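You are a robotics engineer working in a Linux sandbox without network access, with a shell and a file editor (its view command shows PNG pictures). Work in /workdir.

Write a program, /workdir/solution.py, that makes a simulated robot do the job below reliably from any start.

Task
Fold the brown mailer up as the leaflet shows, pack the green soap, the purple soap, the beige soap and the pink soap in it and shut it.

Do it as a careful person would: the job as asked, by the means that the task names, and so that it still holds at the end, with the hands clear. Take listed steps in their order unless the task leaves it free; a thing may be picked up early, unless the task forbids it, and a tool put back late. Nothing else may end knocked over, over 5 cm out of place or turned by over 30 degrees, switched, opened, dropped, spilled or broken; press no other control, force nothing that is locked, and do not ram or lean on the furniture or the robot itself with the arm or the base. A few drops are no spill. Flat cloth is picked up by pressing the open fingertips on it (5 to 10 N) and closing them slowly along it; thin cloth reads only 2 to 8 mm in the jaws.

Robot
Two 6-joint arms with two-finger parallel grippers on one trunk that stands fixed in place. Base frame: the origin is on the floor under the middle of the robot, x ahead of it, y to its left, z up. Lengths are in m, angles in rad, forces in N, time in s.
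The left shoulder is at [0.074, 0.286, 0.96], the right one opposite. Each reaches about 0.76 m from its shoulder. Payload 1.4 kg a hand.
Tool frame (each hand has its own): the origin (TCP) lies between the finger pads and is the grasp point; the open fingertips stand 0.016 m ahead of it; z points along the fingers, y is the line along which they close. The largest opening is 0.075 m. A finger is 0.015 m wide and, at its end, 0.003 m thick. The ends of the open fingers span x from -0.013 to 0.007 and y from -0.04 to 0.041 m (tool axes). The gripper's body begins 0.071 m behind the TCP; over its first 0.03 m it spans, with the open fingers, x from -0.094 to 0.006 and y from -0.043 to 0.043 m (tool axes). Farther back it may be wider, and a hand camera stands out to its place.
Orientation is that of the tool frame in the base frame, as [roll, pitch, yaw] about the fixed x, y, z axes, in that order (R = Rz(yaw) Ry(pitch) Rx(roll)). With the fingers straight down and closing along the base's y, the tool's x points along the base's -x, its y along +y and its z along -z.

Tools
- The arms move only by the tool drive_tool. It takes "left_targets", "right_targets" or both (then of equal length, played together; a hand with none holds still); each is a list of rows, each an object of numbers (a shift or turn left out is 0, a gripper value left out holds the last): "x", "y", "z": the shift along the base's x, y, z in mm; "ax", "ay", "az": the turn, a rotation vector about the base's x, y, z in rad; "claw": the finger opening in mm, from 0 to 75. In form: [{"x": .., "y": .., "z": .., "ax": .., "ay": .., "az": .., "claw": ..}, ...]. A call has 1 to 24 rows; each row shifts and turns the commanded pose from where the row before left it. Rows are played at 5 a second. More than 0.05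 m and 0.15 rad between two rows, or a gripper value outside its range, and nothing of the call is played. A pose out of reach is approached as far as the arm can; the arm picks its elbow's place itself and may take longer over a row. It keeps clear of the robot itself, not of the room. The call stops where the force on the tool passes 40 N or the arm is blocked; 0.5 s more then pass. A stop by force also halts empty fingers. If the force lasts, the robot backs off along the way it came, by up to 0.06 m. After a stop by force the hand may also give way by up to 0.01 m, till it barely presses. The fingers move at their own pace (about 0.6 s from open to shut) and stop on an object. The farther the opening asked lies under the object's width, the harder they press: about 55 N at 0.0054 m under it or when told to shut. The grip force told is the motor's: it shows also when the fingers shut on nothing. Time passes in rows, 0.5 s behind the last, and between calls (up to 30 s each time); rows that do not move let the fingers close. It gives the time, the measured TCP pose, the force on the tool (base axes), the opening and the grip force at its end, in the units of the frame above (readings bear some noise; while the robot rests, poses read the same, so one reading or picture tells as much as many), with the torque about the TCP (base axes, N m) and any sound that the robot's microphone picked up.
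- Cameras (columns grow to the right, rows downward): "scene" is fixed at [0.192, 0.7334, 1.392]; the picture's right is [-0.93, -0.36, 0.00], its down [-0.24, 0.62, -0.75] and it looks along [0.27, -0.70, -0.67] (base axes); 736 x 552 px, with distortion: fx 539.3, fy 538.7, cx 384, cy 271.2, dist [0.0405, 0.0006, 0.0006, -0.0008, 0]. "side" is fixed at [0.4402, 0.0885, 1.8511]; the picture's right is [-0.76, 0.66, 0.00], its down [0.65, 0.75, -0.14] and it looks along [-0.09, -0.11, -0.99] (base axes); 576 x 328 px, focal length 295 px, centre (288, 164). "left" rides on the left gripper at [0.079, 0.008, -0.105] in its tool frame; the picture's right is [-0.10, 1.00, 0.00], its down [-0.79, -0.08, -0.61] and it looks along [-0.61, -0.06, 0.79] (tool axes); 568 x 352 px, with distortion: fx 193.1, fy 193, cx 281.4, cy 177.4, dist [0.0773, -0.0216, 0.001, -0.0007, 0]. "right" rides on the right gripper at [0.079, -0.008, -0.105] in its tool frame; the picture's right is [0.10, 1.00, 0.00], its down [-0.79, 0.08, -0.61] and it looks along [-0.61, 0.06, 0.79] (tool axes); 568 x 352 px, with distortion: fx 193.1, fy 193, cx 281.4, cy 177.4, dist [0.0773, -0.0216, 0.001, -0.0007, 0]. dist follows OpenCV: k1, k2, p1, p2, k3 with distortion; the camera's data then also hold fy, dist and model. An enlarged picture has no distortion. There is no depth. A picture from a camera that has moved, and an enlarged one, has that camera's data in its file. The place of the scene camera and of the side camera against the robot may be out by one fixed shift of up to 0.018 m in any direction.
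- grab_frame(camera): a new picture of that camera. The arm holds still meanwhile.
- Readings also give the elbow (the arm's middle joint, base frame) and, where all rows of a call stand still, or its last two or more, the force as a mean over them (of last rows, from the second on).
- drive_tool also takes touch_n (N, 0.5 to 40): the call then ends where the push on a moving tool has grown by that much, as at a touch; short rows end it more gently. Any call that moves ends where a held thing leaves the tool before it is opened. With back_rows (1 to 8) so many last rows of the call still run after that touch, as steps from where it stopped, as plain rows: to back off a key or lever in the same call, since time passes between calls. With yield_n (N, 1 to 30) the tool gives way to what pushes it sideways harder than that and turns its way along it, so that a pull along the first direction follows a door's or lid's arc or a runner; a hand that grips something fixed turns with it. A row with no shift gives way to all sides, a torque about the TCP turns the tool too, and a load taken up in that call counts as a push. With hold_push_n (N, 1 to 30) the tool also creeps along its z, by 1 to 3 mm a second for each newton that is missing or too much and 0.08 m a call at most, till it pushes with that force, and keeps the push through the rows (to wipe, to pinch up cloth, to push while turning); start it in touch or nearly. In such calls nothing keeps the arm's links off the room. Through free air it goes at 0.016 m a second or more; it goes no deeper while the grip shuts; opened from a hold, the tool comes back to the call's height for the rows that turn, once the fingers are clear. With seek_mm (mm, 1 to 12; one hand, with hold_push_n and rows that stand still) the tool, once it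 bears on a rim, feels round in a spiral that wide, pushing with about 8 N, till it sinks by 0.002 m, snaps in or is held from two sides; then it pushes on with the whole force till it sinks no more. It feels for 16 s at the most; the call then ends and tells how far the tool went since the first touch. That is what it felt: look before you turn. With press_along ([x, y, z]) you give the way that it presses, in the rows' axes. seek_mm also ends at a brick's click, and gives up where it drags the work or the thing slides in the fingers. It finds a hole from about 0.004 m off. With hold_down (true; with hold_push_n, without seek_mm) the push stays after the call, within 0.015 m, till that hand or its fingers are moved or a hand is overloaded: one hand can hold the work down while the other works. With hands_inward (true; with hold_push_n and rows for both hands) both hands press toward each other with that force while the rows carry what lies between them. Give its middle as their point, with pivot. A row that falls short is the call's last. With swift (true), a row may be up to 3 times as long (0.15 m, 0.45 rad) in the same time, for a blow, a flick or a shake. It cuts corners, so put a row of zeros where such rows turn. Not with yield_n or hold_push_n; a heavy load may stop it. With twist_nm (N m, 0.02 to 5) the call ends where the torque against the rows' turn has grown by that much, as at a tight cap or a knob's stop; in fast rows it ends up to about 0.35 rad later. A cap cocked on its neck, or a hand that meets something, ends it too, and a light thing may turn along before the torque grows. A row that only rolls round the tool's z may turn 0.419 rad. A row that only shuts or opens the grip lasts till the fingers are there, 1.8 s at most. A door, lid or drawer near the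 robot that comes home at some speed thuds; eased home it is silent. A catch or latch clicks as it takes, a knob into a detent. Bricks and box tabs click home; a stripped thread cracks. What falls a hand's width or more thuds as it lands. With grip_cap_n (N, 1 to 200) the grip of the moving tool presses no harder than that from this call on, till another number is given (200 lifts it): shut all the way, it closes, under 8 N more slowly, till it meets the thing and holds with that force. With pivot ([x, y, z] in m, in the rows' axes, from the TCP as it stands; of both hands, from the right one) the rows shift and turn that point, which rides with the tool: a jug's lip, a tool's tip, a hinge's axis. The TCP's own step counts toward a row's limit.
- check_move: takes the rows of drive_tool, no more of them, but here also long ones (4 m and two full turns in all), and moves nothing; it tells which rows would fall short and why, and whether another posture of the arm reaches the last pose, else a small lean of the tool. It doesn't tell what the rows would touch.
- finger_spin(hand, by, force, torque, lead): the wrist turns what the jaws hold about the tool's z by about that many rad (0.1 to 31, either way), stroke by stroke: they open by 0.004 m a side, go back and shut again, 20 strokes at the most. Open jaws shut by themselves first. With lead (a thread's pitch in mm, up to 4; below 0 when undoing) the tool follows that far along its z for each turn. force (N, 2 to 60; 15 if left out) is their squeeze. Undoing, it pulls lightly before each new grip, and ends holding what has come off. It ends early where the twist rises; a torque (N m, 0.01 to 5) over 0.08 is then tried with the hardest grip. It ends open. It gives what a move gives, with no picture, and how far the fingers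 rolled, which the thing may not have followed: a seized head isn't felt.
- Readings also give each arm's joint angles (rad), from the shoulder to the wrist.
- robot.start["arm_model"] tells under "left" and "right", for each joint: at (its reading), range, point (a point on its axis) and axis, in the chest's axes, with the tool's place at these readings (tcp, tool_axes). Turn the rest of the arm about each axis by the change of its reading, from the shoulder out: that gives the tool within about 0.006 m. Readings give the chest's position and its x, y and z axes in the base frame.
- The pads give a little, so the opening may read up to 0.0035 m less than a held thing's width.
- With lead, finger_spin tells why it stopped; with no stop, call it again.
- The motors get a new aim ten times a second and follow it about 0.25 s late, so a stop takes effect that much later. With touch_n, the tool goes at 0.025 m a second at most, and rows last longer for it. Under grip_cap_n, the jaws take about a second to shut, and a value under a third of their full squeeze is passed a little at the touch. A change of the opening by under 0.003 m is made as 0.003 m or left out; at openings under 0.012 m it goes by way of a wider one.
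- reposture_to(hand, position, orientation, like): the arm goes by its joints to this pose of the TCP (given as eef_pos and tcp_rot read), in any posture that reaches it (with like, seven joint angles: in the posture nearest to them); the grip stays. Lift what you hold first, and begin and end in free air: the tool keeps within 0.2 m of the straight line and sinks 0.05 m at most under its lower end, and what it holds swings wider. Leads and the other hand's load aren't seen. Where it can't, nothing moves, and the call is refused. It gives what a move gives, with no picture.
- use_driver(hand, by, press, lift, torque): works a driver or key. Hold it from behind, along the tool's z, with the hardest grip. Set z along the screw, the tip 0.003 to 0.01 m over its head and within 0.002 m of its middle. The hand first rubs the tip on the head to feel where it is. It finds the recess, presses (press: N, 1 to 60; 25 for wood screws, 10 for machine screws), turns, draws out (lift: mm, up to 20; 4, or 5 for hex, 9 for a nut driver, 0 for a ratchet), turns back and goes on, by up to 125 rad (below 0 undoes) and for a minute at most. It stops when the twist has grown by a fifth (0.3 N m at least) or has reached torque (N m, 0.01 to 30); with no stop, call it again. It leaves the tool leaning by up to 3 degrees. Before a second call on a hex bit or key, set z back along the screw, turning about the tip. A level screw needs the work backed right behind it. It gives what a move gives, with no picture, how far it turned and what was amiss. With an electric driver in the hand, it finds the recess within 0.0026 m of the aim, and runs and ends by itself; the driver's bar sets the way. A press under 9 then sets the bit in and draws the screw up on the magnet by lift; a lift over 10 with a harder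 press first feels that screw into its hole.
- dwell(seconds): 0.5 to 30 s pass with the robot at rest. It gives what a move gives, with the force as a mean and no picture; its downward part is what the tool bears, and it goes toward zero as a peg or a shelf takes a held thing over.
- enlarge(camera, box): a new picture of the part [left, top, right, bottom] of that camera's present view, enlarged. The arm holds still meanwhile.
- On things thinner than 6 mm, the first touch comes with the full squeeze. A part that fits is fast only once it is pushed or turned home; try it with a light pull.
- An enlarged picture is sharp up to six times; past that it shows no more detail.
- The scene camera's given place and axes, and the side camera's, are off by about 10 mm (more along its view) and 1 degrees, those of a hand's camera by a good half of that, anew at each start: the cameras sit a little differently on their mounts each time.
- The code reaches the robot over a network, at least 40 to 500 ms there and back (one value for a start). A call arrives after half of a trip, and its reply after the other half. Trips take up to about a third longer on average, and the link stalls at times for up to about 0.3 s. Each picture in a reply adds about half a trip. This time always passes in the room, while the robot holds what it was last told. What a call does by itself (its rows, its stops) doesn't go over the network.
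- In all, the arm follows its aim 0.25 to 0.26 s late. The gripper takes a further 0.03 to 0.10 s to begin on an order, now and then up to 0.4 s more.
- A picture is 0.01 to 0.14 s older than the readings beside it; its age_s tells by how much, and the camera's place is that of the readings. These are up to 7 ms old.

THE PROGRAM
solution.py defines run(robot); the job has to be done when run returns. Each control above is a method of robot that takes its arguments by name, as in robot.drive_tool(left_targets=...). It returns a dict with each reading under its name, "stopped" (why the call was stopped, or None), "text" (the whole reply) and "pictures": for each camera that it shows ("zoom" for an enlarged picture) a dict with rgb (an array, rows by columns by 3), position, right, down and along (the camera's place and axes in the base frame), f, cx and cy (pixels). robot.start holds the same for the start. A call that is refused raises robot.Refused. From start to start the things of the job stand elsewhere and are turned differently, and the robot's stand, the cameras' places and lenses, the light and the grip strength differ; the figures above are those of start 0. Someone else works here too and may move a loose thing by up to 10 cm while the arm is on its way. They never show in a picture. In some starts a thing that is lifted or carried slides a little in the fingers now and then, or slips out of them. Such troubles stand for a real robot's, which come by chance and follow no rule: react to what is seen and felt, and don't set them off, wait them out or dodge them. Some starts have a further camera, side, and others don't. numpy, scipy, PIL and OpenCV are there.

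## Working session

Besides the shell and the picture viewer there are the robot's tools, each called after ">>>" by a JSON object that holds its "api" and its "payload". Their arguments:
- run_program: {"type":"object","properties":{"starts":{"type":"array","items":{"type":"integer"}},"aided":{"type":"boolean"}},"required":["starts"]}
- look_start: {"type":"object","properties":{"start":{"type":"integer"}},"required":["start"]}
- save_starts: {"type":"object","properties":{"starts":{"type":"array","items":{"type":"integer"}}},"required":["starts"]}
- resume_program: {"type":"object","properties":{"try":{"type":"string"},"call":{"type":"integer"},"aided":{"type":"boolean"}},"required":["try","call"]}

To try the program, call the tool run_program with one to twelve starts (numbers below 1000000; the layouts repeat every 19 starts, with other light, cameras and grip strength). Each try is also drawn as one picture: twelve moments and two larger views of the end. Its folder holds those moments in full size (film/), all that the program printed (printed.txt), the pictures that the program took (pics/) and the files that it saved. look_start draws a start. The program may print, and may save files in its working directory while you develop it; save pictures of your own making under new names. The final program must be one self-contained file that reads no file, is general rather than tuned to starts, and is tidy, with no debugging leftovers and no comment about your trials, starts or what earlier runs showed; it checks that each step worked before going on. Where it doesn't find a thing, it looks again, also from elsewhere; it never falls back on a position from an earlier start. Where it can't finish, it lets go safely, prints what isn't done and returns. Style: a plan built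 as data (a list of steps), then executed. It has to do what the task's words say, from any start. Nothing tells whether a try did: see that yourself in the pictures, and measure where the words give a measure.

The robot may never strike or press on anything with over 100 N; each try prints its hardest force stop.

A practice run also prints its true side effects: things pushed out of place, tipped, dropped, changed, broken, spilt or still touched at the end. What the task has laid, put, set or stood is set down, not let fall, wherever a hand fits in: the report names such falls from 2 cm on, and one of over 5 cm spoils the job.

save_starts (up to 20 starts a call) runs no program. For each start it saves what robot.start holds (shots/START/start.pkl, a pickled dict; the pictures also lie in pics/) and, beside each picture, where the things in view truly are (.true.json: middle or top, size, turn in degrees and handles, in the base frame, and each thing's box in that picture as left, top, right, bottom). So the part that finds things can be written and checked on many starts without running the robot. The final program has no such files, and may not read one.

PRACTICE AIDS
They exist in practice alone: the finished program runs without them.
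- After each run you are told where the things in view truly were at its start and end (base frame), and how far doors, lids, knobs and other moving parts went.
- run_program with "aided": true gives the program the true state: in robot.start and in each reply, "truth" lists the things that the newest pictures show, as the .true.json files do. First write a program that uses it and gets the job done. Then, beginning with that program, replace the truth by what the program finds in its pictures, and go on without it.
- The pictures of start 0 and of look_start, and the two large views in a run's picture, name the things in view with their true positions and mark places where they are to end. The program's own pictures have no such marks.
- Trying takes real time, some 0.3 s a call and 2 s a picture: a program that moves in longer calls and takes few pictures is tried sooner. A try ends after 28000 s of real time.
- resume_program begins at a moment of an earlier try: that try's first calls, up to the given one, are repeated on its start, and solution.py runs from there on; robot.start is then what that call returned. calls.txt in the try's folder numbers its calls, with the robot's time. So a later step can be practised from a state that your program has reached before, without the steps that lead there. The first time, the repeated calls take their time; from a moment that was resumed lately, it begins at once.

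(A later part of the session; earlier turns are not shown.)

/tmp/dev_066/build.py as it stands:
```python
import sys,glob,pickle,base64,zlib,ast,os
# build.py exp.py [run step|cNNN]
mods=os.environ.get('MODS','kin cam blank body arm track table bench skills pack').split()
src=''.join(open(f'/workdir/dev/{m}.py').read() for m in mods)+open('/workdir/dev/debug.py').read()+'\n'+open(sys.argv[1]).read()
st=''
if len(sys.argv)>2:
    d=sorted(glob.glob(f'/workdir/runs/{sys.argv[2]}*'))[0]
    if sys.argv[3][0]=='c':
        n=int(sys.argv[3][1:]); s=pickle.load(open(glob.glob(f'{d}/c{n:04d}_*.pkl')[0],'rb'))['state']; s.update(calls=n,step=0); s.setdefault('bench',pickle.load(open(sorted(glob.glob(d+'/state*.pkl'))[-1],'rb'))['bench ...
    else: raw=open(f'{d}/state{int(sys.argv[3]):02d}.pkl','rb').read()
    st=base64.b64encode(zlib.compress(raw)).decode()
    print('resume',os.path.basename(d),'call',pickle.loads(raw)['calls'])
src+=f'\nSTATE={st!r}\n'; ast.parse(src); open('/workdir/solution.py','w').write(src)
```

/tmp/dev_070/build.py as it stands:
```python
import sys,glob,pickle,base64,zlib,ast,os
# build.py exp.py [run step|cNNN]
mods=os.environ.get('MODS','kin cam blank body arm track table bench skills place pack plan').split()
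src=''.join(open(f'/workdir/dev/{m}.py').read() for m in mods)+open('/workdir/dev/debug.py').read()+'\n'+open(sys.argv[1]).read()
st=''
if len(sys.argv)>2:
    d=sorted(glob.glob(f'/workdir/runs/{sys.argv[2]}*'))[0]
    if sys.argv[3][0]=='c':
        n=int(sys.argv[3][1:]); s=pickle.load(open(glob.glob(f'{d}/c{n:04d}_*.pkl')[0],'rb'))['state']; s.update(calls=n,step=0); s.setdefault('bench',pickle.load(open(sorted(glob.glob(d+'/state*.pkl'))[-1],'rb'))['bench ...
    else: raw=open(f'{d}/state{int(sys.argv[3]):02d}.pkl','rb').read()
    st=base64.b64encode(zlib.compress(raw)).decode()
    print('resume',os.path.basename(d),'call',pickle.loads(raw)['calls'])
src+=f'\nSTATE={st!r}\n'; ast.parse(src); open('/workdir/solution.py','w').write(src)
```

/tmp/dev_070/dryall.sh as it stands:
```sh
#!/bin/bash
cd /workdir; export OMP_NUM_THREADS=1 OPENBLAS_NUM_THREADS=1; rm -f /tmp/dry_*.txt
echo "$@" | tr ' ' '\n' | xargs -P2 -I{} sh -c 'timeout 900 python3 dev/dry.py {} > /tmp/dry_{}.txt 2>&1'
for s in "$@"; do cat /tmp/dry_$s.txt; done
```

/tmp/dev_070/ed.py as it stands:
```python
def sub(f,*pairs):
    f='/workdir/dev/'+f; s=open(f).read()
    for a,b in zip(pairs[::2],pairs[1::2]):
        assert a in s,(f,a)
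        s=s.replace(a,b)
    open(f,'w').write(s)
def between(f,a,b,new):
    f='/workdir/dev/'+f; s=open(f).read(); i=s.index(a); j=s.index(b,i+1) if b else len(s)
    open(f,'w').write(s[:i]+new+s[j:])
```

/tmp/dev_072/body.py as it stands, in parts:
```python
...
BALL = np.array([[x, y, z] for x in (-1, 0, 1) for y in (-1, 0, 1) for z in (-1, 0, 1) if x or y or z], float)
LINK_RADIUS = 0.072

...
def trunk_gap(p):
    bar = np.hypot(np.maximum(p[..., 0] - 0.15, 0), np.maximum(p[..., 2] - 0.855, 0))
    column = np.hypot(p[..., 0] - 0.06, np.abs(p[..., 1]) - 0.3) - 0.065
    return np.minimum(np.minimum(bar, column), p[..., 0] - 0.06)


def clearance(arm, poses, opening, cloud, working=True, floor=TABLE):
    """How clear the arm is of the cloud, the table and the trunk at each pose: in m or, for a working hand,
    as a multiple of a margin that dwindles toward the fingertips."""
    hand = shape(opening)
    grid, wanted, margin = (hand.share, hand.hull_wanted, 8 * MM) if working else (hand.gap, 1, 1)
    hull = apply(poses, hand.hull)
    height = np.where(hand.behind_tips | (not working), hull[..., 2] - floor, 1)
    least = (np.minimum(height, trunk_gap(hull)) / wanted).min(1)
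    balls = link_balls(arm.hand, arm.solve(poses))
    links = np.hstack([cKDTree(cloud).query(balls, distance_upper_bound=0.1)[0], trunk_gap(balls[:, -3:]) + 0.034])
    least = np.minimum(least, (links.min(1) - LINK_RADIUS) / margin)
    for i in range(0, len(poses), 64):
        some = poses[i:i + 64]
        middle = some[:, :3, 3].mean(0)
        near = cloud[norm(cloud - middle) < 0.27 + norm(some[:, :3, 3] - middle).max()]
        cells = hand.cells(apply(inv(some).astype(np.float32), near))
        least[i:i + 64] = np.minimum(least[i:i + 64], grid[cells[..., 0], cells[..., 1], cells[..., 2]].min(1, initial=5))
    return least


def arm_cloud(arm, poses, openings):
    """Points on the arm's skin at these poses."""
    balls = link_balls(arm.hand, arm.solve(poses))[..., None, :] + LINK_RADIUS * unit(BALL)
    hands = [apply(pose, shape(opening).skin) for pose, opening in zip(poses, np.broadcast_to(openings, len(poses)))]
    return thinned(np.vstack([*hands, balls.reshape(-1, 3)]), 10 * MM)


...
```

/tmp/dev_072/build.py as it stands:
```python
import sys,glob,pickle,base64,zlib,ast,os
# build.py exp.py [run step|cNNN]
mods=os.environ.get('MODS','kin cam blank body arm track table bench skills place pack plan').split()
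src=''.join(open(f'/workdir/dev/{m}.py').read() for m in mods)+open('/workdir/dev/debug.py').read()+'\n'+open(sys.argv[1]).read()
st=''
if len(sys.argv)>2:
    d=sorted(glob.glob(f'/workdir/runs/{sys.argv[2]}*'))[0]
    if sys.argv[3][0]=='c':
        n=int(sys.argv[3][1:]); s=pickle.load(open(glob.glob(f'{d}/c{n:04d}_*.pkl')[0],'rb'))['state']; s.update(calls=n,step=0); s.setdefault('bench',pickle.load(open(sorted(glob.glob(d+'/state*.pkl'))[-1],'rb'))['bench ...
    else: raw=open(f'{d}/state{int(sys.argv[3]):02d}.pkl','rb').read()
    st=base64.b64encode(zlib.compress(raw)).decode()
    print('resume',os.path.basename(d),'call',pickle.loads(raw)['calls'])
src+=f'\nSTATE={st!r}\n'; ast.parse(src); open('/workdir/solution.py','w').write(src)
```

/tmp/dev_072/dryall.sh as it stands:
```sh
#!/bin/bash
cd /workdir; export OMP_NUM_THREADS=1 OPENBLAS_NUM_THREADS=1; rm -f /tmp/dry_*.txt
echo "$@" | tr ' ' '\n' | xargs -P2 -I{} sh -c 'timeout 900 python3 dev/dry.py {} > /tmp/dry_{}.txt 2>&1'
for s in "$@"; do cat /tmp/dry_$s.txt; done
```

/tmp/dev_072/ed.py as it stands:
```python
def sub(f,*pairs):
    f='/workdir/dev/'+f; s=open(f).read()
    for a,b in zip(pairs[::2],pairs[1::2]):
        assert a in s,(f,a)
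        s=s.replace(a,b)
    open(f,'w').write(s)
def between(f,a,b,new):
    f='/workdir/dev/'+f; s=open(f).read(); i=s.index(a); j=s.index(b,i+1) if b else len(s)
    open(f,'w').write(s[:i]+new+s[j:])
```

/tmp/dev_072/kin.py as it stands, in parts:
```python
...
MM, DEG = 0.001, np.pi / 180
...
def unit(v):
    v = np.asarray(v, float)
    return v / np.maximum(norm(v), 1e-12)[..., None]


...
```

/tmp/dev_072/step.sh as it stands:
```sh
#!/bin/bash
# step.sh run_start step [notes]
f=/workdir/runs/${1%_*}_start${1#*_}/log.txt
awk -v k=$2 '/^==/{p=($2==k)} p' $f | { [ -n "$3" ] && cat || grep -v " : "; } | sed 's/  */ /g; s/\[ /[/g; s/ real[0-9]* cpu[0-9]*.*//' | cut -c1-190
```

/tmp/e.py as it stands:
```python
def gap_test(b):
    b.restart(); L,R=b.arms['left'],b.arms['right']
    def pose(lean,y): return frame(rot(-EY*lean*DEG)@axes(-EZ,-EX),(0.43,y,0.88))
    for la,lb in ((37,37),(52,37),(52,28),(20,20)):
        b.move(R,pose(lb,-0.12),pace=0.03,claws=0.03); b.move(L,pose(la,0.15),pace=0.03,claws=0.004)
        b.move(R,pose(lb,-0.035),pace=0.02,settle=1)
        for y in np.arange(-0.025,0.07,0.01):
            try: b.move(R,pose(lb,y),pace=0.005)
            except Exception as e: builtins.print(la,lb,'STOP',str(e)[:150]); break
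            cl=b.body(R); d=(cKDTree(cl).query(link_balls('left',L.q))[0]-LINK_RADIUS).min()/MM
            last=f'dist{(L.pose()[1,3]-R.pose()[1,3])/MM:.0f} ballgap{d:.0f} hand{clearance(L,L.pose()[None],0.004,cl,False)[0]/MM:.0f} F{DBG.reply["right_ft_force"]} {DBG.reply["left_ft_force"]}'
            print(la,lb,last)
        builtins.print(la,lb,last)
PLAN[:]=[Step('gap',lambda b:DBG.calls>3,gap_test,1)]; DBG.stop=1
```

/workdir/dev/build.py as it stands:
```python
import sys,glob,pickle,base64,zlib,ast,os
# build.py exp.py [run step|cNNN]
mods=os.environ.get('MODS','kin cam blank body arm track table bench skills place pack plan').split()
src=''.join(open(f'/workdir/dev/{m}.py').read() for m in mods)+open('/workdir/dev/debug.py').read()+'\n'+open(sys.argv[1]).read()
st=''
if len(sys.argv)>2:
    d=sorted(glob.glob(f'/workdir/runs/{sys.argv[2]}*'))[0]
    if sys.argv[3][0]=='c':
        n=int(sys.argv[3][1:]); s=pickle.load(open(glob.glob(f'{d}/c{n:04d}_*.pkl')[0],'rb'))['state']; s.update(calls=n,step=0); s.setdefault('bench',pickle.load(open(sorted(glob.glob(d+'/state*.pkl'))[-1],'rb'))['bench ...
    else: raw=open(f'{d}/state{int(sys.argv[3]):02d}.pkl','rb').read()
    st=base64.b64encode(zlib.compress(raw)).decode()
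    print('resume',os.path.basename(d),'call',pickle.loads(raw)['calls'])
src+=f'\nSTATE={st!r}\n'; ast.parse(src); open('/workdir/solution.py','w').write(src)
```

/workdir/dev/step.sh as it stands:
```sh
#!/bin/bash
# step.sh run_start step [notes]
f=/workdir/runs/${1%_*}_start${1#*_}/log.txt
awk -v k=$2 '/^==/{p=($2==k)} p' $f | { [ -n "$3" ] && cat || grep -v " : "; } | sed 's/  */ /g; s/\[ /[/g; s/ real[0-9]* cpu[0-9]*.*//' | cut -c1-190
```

```bash
cd /workdir; cut -c1-150 runs/073_start0/log.txt | grep -v "^ *\[" | head -60; grep -n "reposture\|drive_tool" runs/073_start0/calls.txt | sed -n 10,16p | cut -c1-260
```

```text
== 0 s0 c0 t0 real0 cpu1 gap
37 37 dist177 ballgap-13 hand-14 F[-3.8, -4.8, 0.1] [-0.7, -0.3, 1.6]
37 37 dist167 ballgap-24 hand-25 F[-3.3, -5.5, -0.7] [0.0, -0.8, 2.0]
37 37 dist157 ballgap-43 hand-44 F[-3.6, -4.2, 0.1] [-0.4, -0.8, 1.6]
37 37 dist147 ballgap-53 hand-54 F[-3.8, -5.4, -0.6] [-0.3, 1.0, 2.2]
37 37 dist141 ballgap-61 hand-62 F[-3.4, -4.8, -0.2] [-0.7, -1.0, 1.6]
   !! c12 right hand : row 1 (row 1: the arm would meet the other arm; short by 0.003 m and 0.0 rad)
52 37 dist186 ballgap-2 hand-1 F[-0.7, -1.2, -0.2] [3.0, -2.1, -0.9]
52 37 dist180 ballgap-10 hand-9 F[-2.9, -3.6, -1.1] [2.8, -1.3, -0.9]
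52 37 dist170 ballgap-20 hand-19 F[-3.4, -4.2, -0.7] [3.2, -1.3, -0.1]
52 37 dist158 ballgap-31 hand-29 F[-3.2, -4.6, -0.3] [2.4, -0.2, -1.4]
52 37 dist150 ballgap-41 hand-39 F[-4.0, -4.7, 0.5] [3.4, -1.8, -0.8]
52 37 dist139 ballgap-51 hand-48 F[-4.0, -5.3, -0.6] [2.2, -1.0, -1.3]
52 37 dist130 ballgap-59 hand-56 F[-3.1, -4.5, -1.4] [3.3, -1.8, -0.2]
   !! c24 right hand : row 1 (row 1: the arm would meet the other arm; short by 0.004 m and 0.0 rad)
52 28 dist204 ballgap3 hand4 F[1.3, -0.6, -1.1] [0.8, -0.5, -2.0]
52 28 dist191 ballgap-7 hand-6 F[-2.3, -2.4, -1.0] [-0.1, 0.9, -1.9]
52 28 dist180 ballgap-17 hand-16 F[-3.8, -4.6, -0.4] [0.8, 0.0, -1.8]
52 28 dist170 ballgap-27 hand-25 F[-4.3, -4.8, -1.0] [1.0, 0.8, -2.4]
52 28 dist160 ballgap-36 hand-34 F[-4.2, -5.5, -1.0] [0.6, 0.9, -2.1]
52 28 dist150 ballgap-43 hand-42 F[-3.7, -4.6, -1.5] [1.3, -0.2, -2.3]
52 28 dist139 ballgap-49 hand-47 F[-4.3, -4.7, -1.0] [0.0, -0.2, -3.3]
52 28 dist130 ballgap-49 hand-49 F[-4.6, -5.9, -1.8] [0.4, 0.3, -1.9]
52 28 dist119 ballgap-52 hand-53 F[-5.4, -5.0, -0.8] [1.1, 0.2, -2.2]
52 28 dist113 ballgap-59 hand-60 F[-4.1, -7.0, -0.7] [0.3, -0.6, -1.9]
20 20 dist203 ballgap-24 hand-26 F[1.5, 0.9, -1.4] [-4.6, 1.9, -0.6]
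20 20 dist197 ballgap-35 hand-36 F[-3.3, -2.2, -1.1] [-4.4, 1.4, -0.3]
20 20 dist185 ballgap-45 hand-46 F[-4.2, -4.4, -1.3] [-4.7, 2.0, -0.7]
20 20 dist174 ballgap-53 hand-56 F[-5.0, -4.6, -1.0] [-3.7, 1.2, -1.2]
20 20 dist164 ballgap-59 hand-61 F[-4.1, -5.8, -1.4] [-4.7, 0.8, -0.3]
20 20 dist154 ballgap-57 hand-58 F[-5.9, -5.0, -1.3] [-4.1, 0.6, 0.0]
20 20 dist144 ballgap-56 hand-58 F[-4.4, -5.4, -0.8] [-4.7, 1.6, -0.7]
20 20 dist137 ballgap-64 hand-66 F[-4.7, -5.5, -1.0] [-3.5, 2.3, -0.2]
   !! c51 right hand : row 1 (row 1: the arm would meet the other arm; short by 0.005 m and 0.0 rad)
== 1 s1 c51 end
10:10 16.1 s drive_tool
11:11 17.5 s drive_tool
12:12 18.3 s drive_tool
13:13 20.1 s drive_tool
14:14 21.4 s drive_tool
15:15 23.2 s drive_tool
16:16 24.2 s drive_tool
```

```bash
cd /workdir; cat > /tmp/p.py <<'EOF'
import sys; sys.path.insert(0,'/workdir/dev')
from ed import *
sub('body.py','LINK_RADIUS = 0.072','LINK_RADII = np.repeat([72, 57], [6, 3]) * MM',
'''    links = np.hstack([cKDTree(cloud).query(balls, distance_upper_bound=0.1)[0], trunk_gap(balls[:, -3:]) + 0.034])
    least = np.minimum(least, (links.min(1) - LINK_RADIUS) / margin)''',
'''    links = np.hstack([cKDTree(cloud).query(balls, distance_upper_bound=0.1)[0] - LINK_RADII, trunk_gap(balls[:, -3:]) - 0.038])
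    least = np.minimum(least, links.min(1) / margin)''',
'+ LINK_RADIUS * unit(BALL)','+ LINK_RADII[:, None, None] * unit(BALL)')
EOF
python3 /tmp/p.py; grep -n "LINK_RADIUS" dev/*.py; timeout 570 dev/dryall.sh 0 7 14 4
```

```text
L0: 1Pb 2 3C(36,8,-84)Pb 4PB 5Ht 6b 7B 8C(40,8,-84)b 9B 10r 11R 12C(42,8,-44)t 13t 14t 15t 16C(42,4,-84)b 17B 18B 19C(42,8,-34)S 20t ok
L7: 1Pb 2C(37,22,-33)Pb 3 4PB 5C(37,18,-23)T 6C(41,24,-53)b 7C(37,20,-133)B 8C(41,24,-53)b 9C(41,20,-93)B 10r 11R 12C(45,16,-43)t 13t 14T 15T 16C(43,16,-93)b 17B 18B 19C(45,14,-23)S 20t ok
L14: 1Pb 2 3C(34,13,-42)Pb 4PB 5HTT 6C(38,13,-62)b 7B 8b 9C(36,11,-102)B 10C(38,15,-102)r 11R 12c(40,9,-52)t 13tt 14tt 15T 16b 17b 18B 19S 20t ok
L4: 1PPb 2C(34,16,-64)b 3 4PB 5HTT 6b 7C(38,10,-124)B 8C(42,12,-124)b 9B 10r 11R 12c(42,8,-44)t 13t 14t 15t 16C(40,6,-74)b 17B 18B 19C(42,8,-34)S 20t ok
```

```bash
cd /workdir; echo "DBG.stop=99; DBG.notes=1" > /tmp/e.py; python3 dev/build.py /tmp/e.py; wc -l solution.py
```

```text
2304 solution.py
```

>>> {"api": "run_program", "payload": {"starts": [0,1,5,10,13,11], "aided": true}}

```text
start 0: the program ran to its end; ended at 1517 s after 911 calls; force stops 1, the hardest at 40 N; side effects: none; picture: runs/074_start0/film.png
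truly, at the start (base frame, m): brown mailer middle [0.339, 0.204, 0.741], turned -64.0 degrees; green soap middle [0.52, -0.24, 0.754], turned 100.0 degrees; brown mailer inside top [0.342, 0.206, 0.742], turned -64.0 degrees; purple soap middle [0.5, -0.164, 0.754], turned 103.0 degrees; beige soap middle [0.45, -0.258, 0.754], turned 106.0 degrees; pink soap middle [0.43, -0.182, 0.754], turned 109.0 degrees; brown mailer right front ear middle [0.314, 0.071, 0.741], turned to -0.0 degrees (shut 90.0, open 0.0); brown mailer front wall middle [0.265, 0.168, 0.741], turned to 0.0 degrees (shut 90.0, open 0.0); brown mailer right outer wall middle [0.388, 0.102, 0.741], turned to -0.0 degrees (shut 90.0, open 0.0); brown mailer right wall top middle [0.401, 0.076, 0.741], turned to 0.0 degrees (shut 90.0, open 0.0); brown mailer right inner wall middle [0.414, 0.05, 0.741], turned to 0.0 degrees (shut 90.0, open 0.0); brown mailer left front ear middle [0.218, 0.266, 0.741], turned to -0.0 degrees (shut 90.0, open 0.0); brown mailer right back ear middle [0.459, 0.142, 0.741], turned to 0.0 degrees (shut 90.0, open 0.0); brown mailer back wall middle [0.413, 0.24, 0.741], turned to -0.0 degrees (shut 90.0, open 0.0); brown mailer left outer wall middle [0.289, 0.306, 0.741], turned to -0.0 degrees (shut 90.0, open 0.0); brown mailer left wall top middle [0.276, 0.332, 0.741], turned to 0.0 degrees (shut 90.0, open 0.0)
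truly, at the end (base frame, m): brown mailer middle [0.41, 0.047, 0.741], turned -94.0 degrees; green soap middle [0.52, -0.24, 0.754], turned 100.0 degrees; brown mailer inside top [0.414, 0.047, 0.742], turned -94.0 degrees; purple soap middle [0.5, -0.164, 0.754], turned 103.0 degrees; beige soap middle [0.45, -0.258, 0.754], turned 106.0 degrees; pink soap middle [0.43, -0.182, 0.754], turned 109.0 degrees; brown mailer left inner wall middle [0.422, 0.199, 0.794], turned to 0.6 degrees (shut 90.0, open 0.0); brown mailer left wall top middle [0.421, 0.177, 0.776], turned to 1.0 degrees (shut 90.0, open 0.0); green soap tray middle [0.475, -0.211, 0.745], turned 105.0 degrees; brown mailer left front ear middle [0.378, 0.138, 0.771], turned to 80.8 degrees (shut 90.0, open 0.0); brown mailer left outer wall middle [0.419, 0.154, 0.758], turned to 38.5 degrees (shut 90.0, open 0.0); pink face cloth middle [0.61, 0.644, 0.758], its own corners [[0.585, 0.66, 0.743], [0.484, 0.636, 0.745], [0.524, 0.619, 0.763], [0.68, 0.566, 0.743]], 36% lying open; brown mailer left back ear middle [0.473, 0.129, 0.776], turned to 84.8 degrees (shut 90.0, open 0.0); brown mailer left lid wing middle [0.55, 0.133, 0.819], turned to 0.1 degrees (shut 90.0, open 0.0); brown mailer right inner wall middle [0.401, -0.081, 0.789], turned to 65.1 degrees (shut 90.0, open 0.0); brown mailer right wall top middle [0.4, -0.09, 0.763], turned to 29.3 degrees (shut 90.0, open 0.0)
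truly, parts that move: brown mailer right front ear turns from 90 (shut) to 0 (open) degrees: -0 at the start, -19.3 to 146.5 on the way, 75.2 at the end; brown mailer front wall turns from 90 (shut) to 0 (open) degrees: 0 at the start, 0 to 144.3 on the way, 75.5 at the end; brown mailer right outer wall turns from 90 (shut) to 0 (open) degrees: -0 at the start, -0 to 90.5 on the way, 21.9 at the end; brown mailer right wall top turns from 90 (shut) to 0 (open) degrees: 0 at the start, 0 to 56.1 on the way, 29.3 at the end; brown mailer right inner wall turns from 90 (shut) to 0 (open) degrees: 0 at the start, 0 to 124 on the way, 65.1 at the end; brown mailer left front ear turns from 90 (shut) to 0 (open) degrees: -0 at the start, -18.9 to 152.6 on the way, 80.8 at the end; brown mailer right back ear turns from 90 (shut) to 0 (open) degrees: 0 at the start, 0 to 147.1 on the way, 87.2 at the end; brown mailer back wall turns from 90 (shut) to 0 (open) degrees: -0 at the start, -0 to 90.2 on the way, 45.3 at the end
FAIL t1517 real2421  0 1pbb 2 3cpb!b 4pb 5ht 6b 7b 8cb 9bbb 10rrrrrcr!r

start 1: the program ran to its end; ended at 1549 s after 872 calls; force stops 1, the hardest at 40 N; side effects: none; picture: runs/074_start1/film.png
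truly, at the start (base frame, m): brown mailer middle [0.437, 0.117, 0.741], turned -19.0 degrees; green soap middle [0.524, -0.123, 0.754], turned -177.0 degrees; brown mailer inside top [0.439, 0.121, 0.742], turned -19.0 degrees; purple soap middle [0.447, -0.133, 0.754], turned -174.0 degrees; beige soap middle [0.533, -0.194, 0.754], turned -171.0 degrees; pink soap middle [0.456, -0.204, 0.754], turned -168.0 degrees; brown mailer left front ear middle [0.308, 0.077, 0.741], turned to -0.0 degrees (shut 90.0, open 0.0); brown mailer left wall top middle [0.303, 0.164, 0.741], turned to 0.0 degrees (shut 90.0, open 0.0); brown mailer left inner wall middle [0.276, 0.174, 0.741], turned to 0.0 degrees (shut 90.0, open 0.0); brown mailer left outer wall middle [0.33, 0.155, 0.741], turned to -0.0 degrees (shut 90.0, open 0.0); brown mailer front wall middle [0.41, 0.04, 0.741], turned to 0.0 degrees (shut 90.0, open 0.0); brown mailer left back ear middle [0.362, 0.23, 0.741], turned to 0.0 degrees (shut 90.0, open 0.0); brown mailer back wall middle [0.465, 0.195, 0.741], turned to -0.0 degrees (shut 90.0, open 0.0); brown mailer right front ear middle [0.513, 0.005, 0.741], turned to -0.0 degrees (shut 90.0, open 0.0); brown mailer left lid wing middle [0.401, 0.305, 0.741], turned to 0.0 degrees (shut 90.0, open 0.0); brown mailer right outer wall middle [0.545, 0.08, 0.741], turned to -0.0 degrees (shut 90.0, open 0.0)
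truly, at the end (base frame, m): brown mailer middle [0.428, -0.093, 0.792], turned -49.0 degrees; green soap middle [0.525, -0.126, 0.754], turned -172.0 degrees; brown mailer inside top [0.431, -0.091, 0.79], turned -49.0 degrees; purple soap middle [0.447, -0.133, 0.754], turned -175.0 degrees; beige soap middle [0.533, -0.195, 0.754], turned -171.0 degrees; pink soap middle [0.456, -0.204, 0.754], turned -168.0 degrees; brown mailer right front ear middle [0.474, -0.158, 0.849], turned to 83.0 degrees (shut 90.0, open 0.0); brown mailer right wall top middle [0.525, -0.188, 0.827], turned to 69.6 degrees (shut 90.0, open 0.0); brown mailer right outer wall middle [0.504, -0.174, 0.816], turned to 13.2 degrees (shut 90.0, open 0.0); brown mailer right inner wall middle [0.539, -0.177, 0.849], turned to -4.4 degrees (shut 90.0, open 0.0); brown mailer front wall middle [0.401, -0.104, 0.849], turned to 84.7 degrees (shut 90.0, open 0.0); green soap tray middle [0.49, -0.164, 0.745], turned -173.0 degrees; brown mailer right back ear middle [0.54, -0.12, 0.796], turned to 68.5 degrees (shut 90.0, open 0.0); pink face cloth middle [0.66, 0.694, 0.758], its own corners [[0.635, 0.71, 0.743], [0.534, 0.686, 0.745], [0.574, 0.669, 0.763], [0.73, 0.616, 0.743]], 36% lying open
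truly, parts that move: brown mailer left front ear turns from 90 (shut) to 0 (open) degrees: -0 at the start, -21.3 to 150.4 on the way, 80.7 at the end; brown mailer left wall top turns from 90 (shut) to 0 (open) degrees: 0 at the start, 0 to 0.7 on the way, 0.6 at the end; brown mailer left inner wall turns from 90 (shut) to 0 (open) degrees: 0 at the start, 0 to 0 on the way, 0 at the end; brown mailer left outer wall turns from 90 (shut) to 0 (open) degrees: -0 at the start, -0 to 85.7 on the way, 43.1 at the end; brown mailer front wall turns from 90 (shut) to 0 (open) degrees: 0 at the start, 0 to 145.1 on the way, 84.7 at the end; brown mailer left back ear turns from 90 (shut) to 0 (open) degrees: 0 at the start, 0 to 150.1 on the way, 88.3 at the end; brown mailer back wall turns from 90 (shut) to 0 (open) degrees: -0 at the start, -0 to 89.7 on the way, 44.9 at the end; brown mailer right front ear turns from 90 (shut) to 0 (open) degrees: -0 at the start, -21.6 to 140.9 on the way, 83 at the end
FAIL t1549 real2552  0 1pb 2 3cpb 4pb 5h 6b 7b 8cbbb 9b 10crrrcrr!rcr!

start 5: the program ran to its end; ended at 1256 s after 587 calls; force stops 1, the hardest at 40 N; side effects: none; picture: runs/074_start5/film.png
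truly, at the start (base frame, m): brown mailer middle [0.437, 0.179, 0.741], turned -96.0 degrees; green soap middle [0.427, -0.162, 0.754], turned -24.0 degrees; brown mailer inside top [0.441, 0.179, 0.742], turned -96.0 degrees; purple soap middle [0.5, -0.188, 0.754], turned -21.0 degrees; beige soap middle [0.451, -0.094, 0.754], turned -18.0 degrees; pink soap middle [0.524, -0.12, 0.754], turned -15.0 degrees; green soap tray middle [0.475, -0.141, 0.745], turned -20.0 degrees; brown mailer front wall middle [0.355, 0.187, 0.741], turned to 0.0 degrees (shut 90.0, open 0.0); brown mailer right front ear middle [0.346, 0.079, 0.741], turned to -0.0 degrees (shut 90.0, open 0.0); brown mailer right inner wall middle [0.421, 0.009, 0.741], turned to 0.0 degrees (shut 90.0, open 0.0); brown mailer left front ear middle [0.367, 0.295, 0.741], turned to -0.0 degrees (shut 90.0, open 0.0); brown mailer right outer wall middle [0.426, 0.066, 0.741], turned to -0.0 degrees (shut 90.0, open 0.0); brown mailer right wall top middle [0.423, 0.037, 0.741], turned to 0.0 degrees (shut 90.0, open 0.0); brown mailer left outer wall middle [0.448, 0.292, 0.741], turned to -0.0 degrees (shut 90.0, open 0.0); brown mailer left wall top middle [0.451, 0.321, 0.741], turned to 0.0 degrees (shut 90.0, open 0.0); brown mailer back wall middle [0.519, 0.171, 0.741], turned to -0.0 degrees (shut 90.0, open 0.0)
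truly, at the end (base frame, m): brown mailer middle [0.524, 0.13, 0.741], turned -59.0 degrees; green soap middle [0.427, -0.162, 0.754], turned -24.0 degrees; brown mailer inside top [0.528, 0.132, 0.742], turned -59.0 degrees; purple soap middle [0.5, -0.188, 0.754], turned -21.0 degrees; beige soap middle [0.451, -0.094, 0.754], turned -18.0 degrees; pink soap middle [0.524, -0.12, 0.754], turned -15.0 degrees; brown mailer left inner wall middle [0.435, 0.276, 0.742], turned to -0.0 degrees (shut 90.0, open 0.0); brown mailer left wall top middle [0.45, 0.251, 0.742], turned to -0.0 degrees (shut 90.0, open 0.0); brown mailer left lid wing middle [0.595, 0.286, 0.808], turned to 0.1 degrees (shut 90.0, open 0.0); brown mailer left outer wall middle [0.465, 0.227, 0.742], turned to 0.7 degrees (shut 90.0, open 0.0); brown mailer left back ear middle [0.532, 0.234, 0.776], turned to 86.9 degrees (shut 90.0, open 0.0); brown mailer left front ear middle [0.45, 0.187, 0.768], turned to 82.5 degrees (shut 90.0, open 0.0); green soap tray middle [0.475, -0.141, 0.745], turned -20.0 degrees; brown mailer lid middle [0.645, 0.203, 0.807], turned to -0.4 degrees (shut 90.0, open 0.0); brown mailer tuck flap middle [0.697, 0.236, 0.854], turned to 0.0 degrees (shut 90.0, open 0.0); brown mailer front wall middle [0.475, 0.1, 0.767], turned to 86.5 degrees (shut 90.0, open 0.0)
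truly, parts that move: brown mailer front wall turns from 90 (shut) to 0 (open) degrees: 0 at the start, 0 to 149.7 on the way, 86.5 at the end; brown mailer right front ear turns from 90 (shut) to 0 (open) degrees: -0 at the start, -34.8 to 150.7 on the way, 78.8 at the end; brown mailer right inner wall turns from 90 (shut) to 0 (open) degrees: 0 at the start, 0 to 0 on the way, 0 at the end; brown mailer left front ear turns from 90 (shut) to 0 (open) degrees: -0 at the start, -34.3 to 145.9 on the way, 82.5 at the end; brown mailer right outer wall turns from 90 (shut) to 0 (open) degrees: -0 at the start, -0 to 40.7 on the way, 18.6 at the end; brown mailer right wall top turns from 90 (shut) to 0 (open) degrees: 0 at the start, 0 to 0 on the way, -0 at the end; brown mailer left outer wall turns from 90 (shut) to 0 (open) degrees: -0 at the start, -0 to 1 on the way, 0.7 at the end; brown mailer left wall top turns from 90 (shut) to 0 (open) degrees: 0 at the start, 0 to 0 on the way, -0 at the end
FAIL t1256 real1982  0 1pb!b 2 3pb 4pb 5ch 6b 7b 8bb!bbb

start 10: the program ran to its end; ended at 1417 s after 802 calls; force stops 0; side effects: none; picture: runs/074_start10/film.png
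truly, at the start (base frame, m): brown mailer middle [0.428, 0.243, 0.741], turned -56.0 degrees; green soap middle [0.436, -0.173, 0.754], turned -24.0 degrees; brown mailer inside top [0.431, 0.245, 0.742], turned -56.0 degrees; purple soap middle [0.51, -0.198, 0.754], turned -21.0 degrees; beige soap middle [0.46, -0.105, 0.754], turned -18.0 degrees; pink soap middle [0.533, -0.13, 0.754], turned -15.0 degrees; brown mailer front wall middle [0.359, 0.197, 0.741], turned to 0.0 degrees (shut 90.0, open 0.0); brown mailer left front ear middle [0.3, 0.288, 0.741], turned to -0.0 degrees (shut 90.0, open 0.0); brown mailer right front ear middle [0.421, 0.108, 0.741], turned to -0.0 degrees (shut 90.0, open 0.0); brown mailer left outer wall middle [0.365, 0.337, 0.741], turned to -0.0 degrees (shut 90.0, open 0.0); brown mailer right outer wall middle [0.491, 0.149, 0.741], turned to -0.0 degrees (shut 90.0, open 0.0); brown mailer left wall top middle [0.348, 0.362, 0.741], turned to 0.0 degrees (shut 90.0, open 0.0); brown mailer back wall middle [0.496, 0.289, 0.741], turned to -0.0 degrees (shut 90.0, open 0.0); brown mailer right wall top middle [0.507, 0.125, 0.741], turned to 0.0 degrees (shut 90.0, open 0.0); brown mailer left inner wall middle [0.333, 0.385, 0.741], turned to 0.0 degrees (shut 90.0, open 0.0); brown mailer left back ear middle [0.435, 0.379, 0.741], turned to 0.0 degrees (shut 90.0, open 0.0)
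truly, at the end (base frame, m): brown mailer middle [0.393, 0.098, 0.741], turned -94.0 degrees; green soap middle [0.436, -0.173, 0.754], turned -24.0 degrees; brown mailer inside top [0.397, 0.098, 0.742], turned -94.0 degrees; purple soap middle [0.51, -0.198, 0.754], turned -21.0 degrees; beige soap middle [0.46, -0.105, 0.754], turned -18.0 degrees; pink soap middle [0.533, -0.13, 0.754], turned -15.0 degrees; brown mailer left inner wall middle [0.405, 0.249, 0.795], turned to 0.3 degrees (shut 90.0, open 0.0); brown mailer left wall top middle [0.403, 0.228, 0.776], turned to 0.9 degrees (shut 90.0, open 0.0); brown mailer left outer wall middle [0.401, 0.205, 0.758], turned to 39.2 degrees (shut 90.0, open 0.0); brown mailer left front ear middle [0.364, 0.19, 0.769], turned to 76.9 degrees (shut 90.0, open 0.0); brown mailer left back ear middle [0.456, 0.179, 0.776], turned to 86.1 degrees (shut 90.0, open 0.0); brown mailer left lid wing middle [0.533, 0.184, 0.819], turned to 0.1 degrees (shut 90.0, open 0.0); green soap tray middle [0.485, -0.152, 0.745], turned -19.0 degrees; brown mailer front wall middle [0.334, 0.102, 0.767], turned to 82.1 degrees (shut 90.0, open 0.0); pink face cloth middle [0.66, 0.694, 0.758], its own corners [[0.635, 0.71, 0.743], [0.534, 0.686, 0.745], [0.574, 0.669, 0.763], [0.73, 0.616, 0.743]], 36% lying open; brown mailer back wall middle [0.468, 0.092, 0.76], turned to 45.4 degrees (shut 90.0, open 0.0)
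truly, parts that move: brown mailer front wall turns from 90 (shut) to 0 (open) degrees: 0 at the start, 0 to 148 on the way, 82.1 at the end; brown mailer left front ear turns from 90 (shut) to 0 (open) degrees: -0 at the start, -27.7 to 148.8 on the way, 76.9 at the end; brown mailer right front ear turns from 90 (shut) to 0 (open) degrees: -0 at the start, -27.7 to 146.7 on the way, 61.7 at the end; brown mailer left outer wall turns from 90 (shut) to 0 (open) degrees: -0 at the start, -0 to 84.9 on the way, 39.2 at the end; brown mailer right outer wall turns from 90 (shut) to 0 (open) degrees: -0 at the start, -0 to 90.5 on the way, 17.4 at the end; brown mailer left wall top turns from 90 (shut) to 0 (open) degrees: 0 at the start, -0.1 to 1.2 on the way, 0.9 at the end; brown mailer back wall turns from 90 (shut) to 0 (open) degrees: -0 at the start, -0 to 91.3 on the way, 45.4 at the end; brown mailer right wall top turns from 90 (shut) to 0 (open) degrees: 0 at the start, 0 to 69 on the way, 32.1 at the end
FAIL t1417 real2258  0 1ppb 2 3cpb 4pb 5ht 6b 7b 8b 9b 10rcrrrrrr

start 13: the program ran to its end; ended at 1373 s after 710 calls; force stops 0; side effects: none; picture: runs/074_start13/film.png
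truly, at the start (base frame, m): brown mailer middle [0.482, 0.269, 0.741], turned -96.0 degrees; green soap middle [0.527, -0.05, 0.754], turned -55.0 degrees; brown mailer inside top [0.486, 0.268, 0.742], turned -96.0 degrees; purple soap middle [0.577, -0.11, 0.754], turned -52.0 degrees; beige soap middle [0.583, -0.004, 0.754], turned -49.0 degrees; pink soap middle [0.633, -0.064, 0.754], turned -46.0 degrees; brown mailer right front ear middle [0.39, 0.169, 0.741], turned to -0.0 degrees (shut 90.0, open 0.0); brown mailer front wall middle [0.401, 0.278, 0.741], turned to 0.0 degrees (shut 90.0, open 0.0); brown mailer right outer wall middle [0.47, 0.156, 0.741], turned to -0.0 degrees (shut 90.0, open 0.0); brown mailer right wall top middle [0.467, 0.127, 0.741], turned to 0.0 degrees (shut 90.0, open 0.0); brown mailer right inner wall middle [0.463, 0.098, 0.741], turned to 0.0 degrees (shut 90.0, open 0.0); brown mailer left front ear middle [0.414, 0.386, 0.741], turned to -0.0 degrees (shut 90.0, open 0.0); brown mailer right back ear middle [0.551, 0.151, 0.741], turned to 0.0 degrees (shut 90.0, open 0.0); brown mailer back wall middle [0.564, 0.259, 0.741], turned to -0.0 degrees (shut 90.0, open 0.0); brown mailer left outer wall middle [0.495, 0.381, 0.741], turned to -0.0 degrees (shut 90.0, open 0.0); brown mailer left wall top middle [0.498, 0.41, 0.741], turned to 0.0 degrees (shut 90.0, open 0.0)
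truly, at the end (base frame, m): brown mailer middle [0.443, 0.104, 0.745], turned -97.0 degrees; green soap middle [0.531, -0.055, 0.754], turned -53.0 degrees; brown mailer inside top [0.447, 0.104, 0.746], turned -97.0 degrees; purple soap middle [0.583, -0.113, 0.754], turned -50.0 degrees; beige soap middle [0.585, -0.007, 0.754], turned -47.0 degrees; pink soap middle [0.637, -0.065, 0.754], turned -44.0 degrees; brown mailer left inner wall middle [0.463, 0.274, 0.741], turned to 0.2 degrees (shut 90.0, open 0.0); brown mailer left front ear middle [0.386, 0.217, 0.765], turned to -33.0 degrees (shut 90.0, open 0.0); brown mailer left wall top middle [0.46, 0.246, 0.741], turned to 0.3 degrees (shut 90.0, open 0.0); brown mailer left outer wall middle [0.457, 0.217, 0.741], turned to 2.0 degrees (shut 90.0, open 0.0); brown mailer left back ear middle [0.515, 0.185, 0.776], turned to 81.7 degrees (shut 90.0, open 0.0); brown mailer front wall middle [0.387, 0.112, 0.77], turned to 89.8 degrees (shut 90.0, open 0.0); brown mailer left lid wing middle [0.599, 0.185, 0.804], turned to 0.1 degrees (shut 90.0, open 0.0)
truly, parts that move: brown mailer right front ear turns from 90 (shut) to 0 (open) degrees: -0 at the start, -69.7 to 48.2 on the way, 12.9 at the end; brown mailer front wall turns from 90 (shut) to 0 (open) degrees: 0 at the start, 0 to 159.6 on the way, 89.8 at the end; brown mailer right outer wall turns from 90 (shut) to 0 (open) degrees: -0 at the start, -0.9 to 3.6 on the way, 2.2 at the end; brown mailer right wall top turns from 90 (shut) to 0 (open) degrees: 0 at the start, -1.4 to 4.1 on the way, 1 at the end; brown mailer right inner wall turns from 90 (shut) to 0 (open) degrees: 0 at the start, -1.5 to 3.4 on the way, 0.8 at the end; brown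 mailer left front ear turns from 90 (shut) to 0 (open) degrees: -0 at the start, -69.5 to -0 on the way, -33 at the end; brown mailer right back ear turns from 90 (shut) to 0 (open) degrees: 0 at the start, 0 to 145 on the way, 85.4 at the end; brown mailer back wall turns from 90 (shut) to 0 (open) degrees: -0 at the start, -0 to 83.1 on the way, 36.1 at the end
FAIL t1373 real2183  0 1ppbb 2 3cpb 4ppb 5ct 6cb 7b 8bbbbcb

start 11: the program ran to its end; ended at 1288 s after 700 calls; force stops 0; side effects: none; picture: runs/074_start11/film.png
truly, at the start (base frame, m): brown mailer middle [0.373, 0.154, 0.741], turned -109.0 degrees; green soap middle [0.428, -0.239, 0.754], turned 149.0 degrees; brown mailer inside top [0.377, 0.152, 0.742], turned -109.0 degrees; purple soap middle [0.358, -0.204, 0.754], turned 152.0 degrees; beige soap middle [0.396, -0.303, 0.754], turned 155.0 degrees; pink soap middle [0.326, -0.269, 0.754], turned 158.0 degrees; green soap tray middle [0.377, -0.254, 0.745], turned 154.0 degrees; brown mailer right front ear middle [0.261, 0.077, 0.741], turned to -0.0 degrees (shut 90.0, open 0.0); brown mailer right wall top middle [0.327, 0.019, 0.741], turned to 0.0 degrees (shut 90.0, open 0.0); brown mailer right inner wall middle [0.318, -0.008, 0.741], turned to 0.0 degrees (shut 90.0, open 0.0); brown mailer right outer wall middle [0.337, 0.046, 0.741], turned to -0.0 degrees (shut 90.0, open 0.0); brown mailer right back ear middle [0.415, 0.024, 0.741], turned to 0.0 degrees (shut 90.0, open 0.0); brown mailer front wall middle [0.295, 0.18, 0.741], turned to 0.0 degrees (shut 90.0, open 0.0); brown mailer back wall middle [0.451, 0.127, 0.741], turned to -0.0 degrees (shut 90.0, open 0.0); brown mailer right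 lid wing middle [0.498, 0.009, 0.741], turned to 0.0 degrees (shut 90.0, open 0.0); brown mailer left front ear middle [0.332, 0.283, 0.741], turned to -0.0 degrees (shut 90.0, open 0.0)
truly, at the end (base frame, m): brown mailer middle [0.403, 0.052, 0.741], turned -91.0 degrees; green soap middle [0.428, -0.24, 0.754], turned 150.0 degrees; brown mailer inside top [0.407, 0.052, 0.742], turned -91.0 degrees; purple soap middle [0.357, -0.206, 0.754], turned 153.0 degrees; beige soap middle [0.396, -0.304, 0.754], turned 156.0 degrees; pink soap middle [0.326, -0.27, 0.754], turned 159.0 degrees; green soap tray middle [0.377, -0.255, 0.745], turned 154.0 degrees; brown mailer left inner wall middle [0.407, 0.223, 0.742], turned to 0.3 degrees (shut 90.0, open 0.0); brown mailer left wall top middle [0.406, 0.194, 0.741], turned to 0.3 degrees (shut 90.0, open 0.0); pink face cloth middle [0.61, 0.594, 0.758], its own corners [[0.585, 0.61, 0.743], [0.484, 0.586, 0.745], [0.524, 0.569, 0.763], [0.68, 0.516, 0.743]], 36% lying open; brown mailer left front ear middle [0.369, 0.143, 0.769], turned to 76.7 degrees (shut 90.0, open 0.0); brown mailer left outer wall middle [0.406, 0.165, 0.741], turned to 0.1 degrees (shut 90.0, open 0.0); brown mailer left back ear middle [0.465, 0.137, 0.776], turned to 84.7 degrees (shut 90.0, open 0.0); brown mailer left lid wing middle [0.547, 0.145, 0.809], turned to 0.1 degrees (shut 90.0, open 0.0); brown mailer right inner wall middle [0.399, -0.092, 0.804], turned to -0.0 degrees (shut 90.0, open 0.0); brown mailer right wall top middle [0.4, -0.072, 0.782], turned to -0.0 degrees (shut 90.0, open 0.0)
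truly, parts that move: brown mailer right front ear turns from 90 (shut) to 0 (open) degrees: -0 at the start, -22 to 139.7 on the way, 81.3 at the end; brown mailer right wall top turns from 90 (shut) to 0 (open) degrees: 0 at the start, 0 to 0 on the way, -0 at the end; brown mailer right inner wall turns from 90 (shut) to 0 (open) degrees: 0 at the start, 0 to 0 on the way, -0 at the end; brown mailer right outer wall turns from 90 (shut) to 0 (open) degrees: -0 at the start, -0 to 90.5 on the way, 47.9 at the end; brown mailer right back ear turns from 90 (shut) to 0 (open) degrees: 0 at the start, 0 to 144.2 on the way, 85 at the end; brown mailer front wall turns from 90 (shut) to 0 (open) degrees: 0 at the start, 0 to 145.3 on the way, 81.4 at the end; brown mailer back wall turns from 90 (shut) to 0 (open) degrees: -0 at the start, -0 to 82.7 on the way, 38.6 at the end; brown mailer right lid wing turns from 90 (shut) to 0 (open) degrees: 0 at the start, 0 to 0.5 on the way, 0.4 at the end
FAIL t1287 real2172  0 1ppb 2 3cpb 4pb 5cht 6b 7b 8cb 9bbbbb
```

```bash
cd /workdir; dev/step.sh 074_10 8; dev/step.sh 074_10 9; dev/step.sh 074_10 10 | head -40
```

```text
== 8 s12 c418 t741
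 c418 bend at[401 146 -103] r s-0.2 z[-2 5 -8] x[9 4 0] | hold l s2.8 z[4 1 -9] x[-9 0 -4]
 c421 look l 0.67 d0.2
 c429 look r 0.86 d2.2
 c439 . set miss[0.8 -1.4 -0.8] tip[129.9 -51.5 11.7] w0.0 g44 F[0 -1 4] row=0(18) M(408,143,2,-102,1)
 c447 . bent holder[12.1 1.6 -0. ] tip[96. -36.2 37.7] w0.0 g45 F[-2 5 0] fw=84(81) row=51(71) M(421,149,0,-100,0)
 c462 survey 0.91 d18.9 row=36
== 9 s13 c462 t824
 c462 bend at[417 148 -101] l s2.7 z[3 8 -5] x[9 -4 0] | hold r s3.0 z[-2 1 -10] x[10 0 -2]
 c464 look r 0.82 d2.9
 c472 look l 0.82 d0.5 lfe=78(77)
 c483 . set miss[-0.6 1.5 -2. ] tip[-131.7 -47.8 11.7] w0.0 g43 F[2 3 -1] low=0(26) M(423,154,1,-101,1)
 c491 . bent holder[-1. 6.8 0. ] tip[-102.9 -41.9 43.6] w0.0 g44 F[0 1 1] lfe=81(88) low=51(83)
 c505 survey 0.91 d9.5 fw=79 bw=45 lfe=81(77) low=45(44) M(428,156,0,-101,0)
== 10 s14 c505 t895
 c505 roll at[426 155 -101] r s2.6 z[0 4 -9] x[0 -9 -4] | hold l s1.5 z[0 2 -10] x[0 -10 -2]
 c508 look l 0.96 d1.7
 c519 . twisted tip[-85.5 30.6 33.5] w1.6 g58 F[0 5 -13] bw=90(89) M(432,157,0,-101,0)
 c521 survey 0.93 d2.3
 c523 look r 0.70 d0.5
 c528 . roll tip[70.7 -14.9 34.5] w20.8 g2 F[-1 0 -3] rbe=85(90) rfe=84(93) row=45(90) rwtT=42(66) riw=49(85) lbe=88(92) M(429,164,0,-104,0)
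 !! c529 stopped: stopped in row 4 (right hand): the held thing left the tool; the commanded pose is now the measured one
 [('l', array([475.8, 236.6, 777.9]), [-1.2, 0.5, 1.4]), ('r', array([394.8, 88.6, 754.3]), [-0.4, 0.5, 0.3])]
 c535 . squeezed tip[77.2 -21.5 7.1] w7.7 g30 F[2 0 -5] rfe=84(90) riw=49(116) low=45(41)
 c537 . eased tip[78.5 -21.9 6.6] w13.8 g1 F[1 0 -5] rwtT=42(63)
 c548 survey 0.91 d8.5 fw=82(82) bw=47 rfe=90(86) row=53(51) rwtT=61(35) riw=96(67) lbe=87(87)
== 10 s15 c548 t974
 c548 carry at[426 161 -103] r s3.1 z[-3 1 -10] x[10 0 -3] 
 c550 look r 0.73 d1.9 rbe=87(85)
 c560 . carried miss[-2.6 -3.2 0.1] tip[157.2 -41.9 29.2] w1.9 g59 F[-3 1 -10] bw=47(41) M(406,77,0,-83,0)
 c568 survey 0.89 d0.8 bw=41 rwtT=57(34) low=42 M(408,81,0,-83,0)
 c568 roll at[406 80 -83] r s2.9 z[0 5 -9] x[0 -9 -5] | hold l s1.5 z[0 0 -10] x[0 -10 0]
 c571 look l 0.88 d0.6
 c582 . twisted tip[-82.9 37.9 31.6] w1.6 g58 F[-2 -6 2] bw=90(90) lbe=88(92) M(406,84,0,-88,0)
 c584 survey 0.76 d0.1
 c586 survey 0.78 d0.1
 c588 survey 0.79 d9.1
 c590 look r 0.94 d1.6
 c594 . roll tip[60.4 -19.1 55.4] w22.7 g1 F[-5 8 -23] rbe=87(89) rfe=91(134) row=51(78) rwtT=55(54) riw=95(60) lfe=81(88)
 c597 . squeezed tip[69.5 -16.5 55. ] w2.2 g1 F[-3 11 -27]
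 c599 . eased tip[64.3 -14.7 55.4] w14.1 g0 F[-3 10 -26]
 c608 survey 0.85 d1.9 fw=87 bw=47 rbe=86(85) rfe=90(86) row=51(51) rwtT=112(35) riw=106(66) lfe=81(82)
== 10 s16 c608 t1077
 c608 roll at[402 81 -86] r s2.7 z[0 7 -7] x[0 -7 -7] | hold l s1.5 z[0 3 -10] x[0 -10 -3]
 c610 look l 0.83 d0.8 lbe=88(87)
 c621 . twisted tip[-84.1 27.6 33.9] w1.6 g58 F[1 8 -16] bw=90(89)
 c622 survey 0.73 d0.0
 c624 survey 0.78 d0.3
 c626 survey 0.76 d0.8 low=37(39)
 c628 look r 0.50 d0.3
 c632 . roll tip[53.5 29.3 60.4] w22.1 g0 F[-3 5 -16] rbe=87(88) row=51(54) riw=107(83)
 c635 . squeezed tip[62. 37.4 59. ] w2.6 g1 F[-2 4 -16] rbe=87(96)
 c637 . eased tip[61.9 37.5 58.8] w13.8 g0 F[-2 4 -16]
 c647 survey 0.85 d13.8 bw=50 lid=-5 rbe=85(84) row=57(46) rwtT=106(36) riw=116(67) low=40(39) M(401,89,0,-90,0)
```

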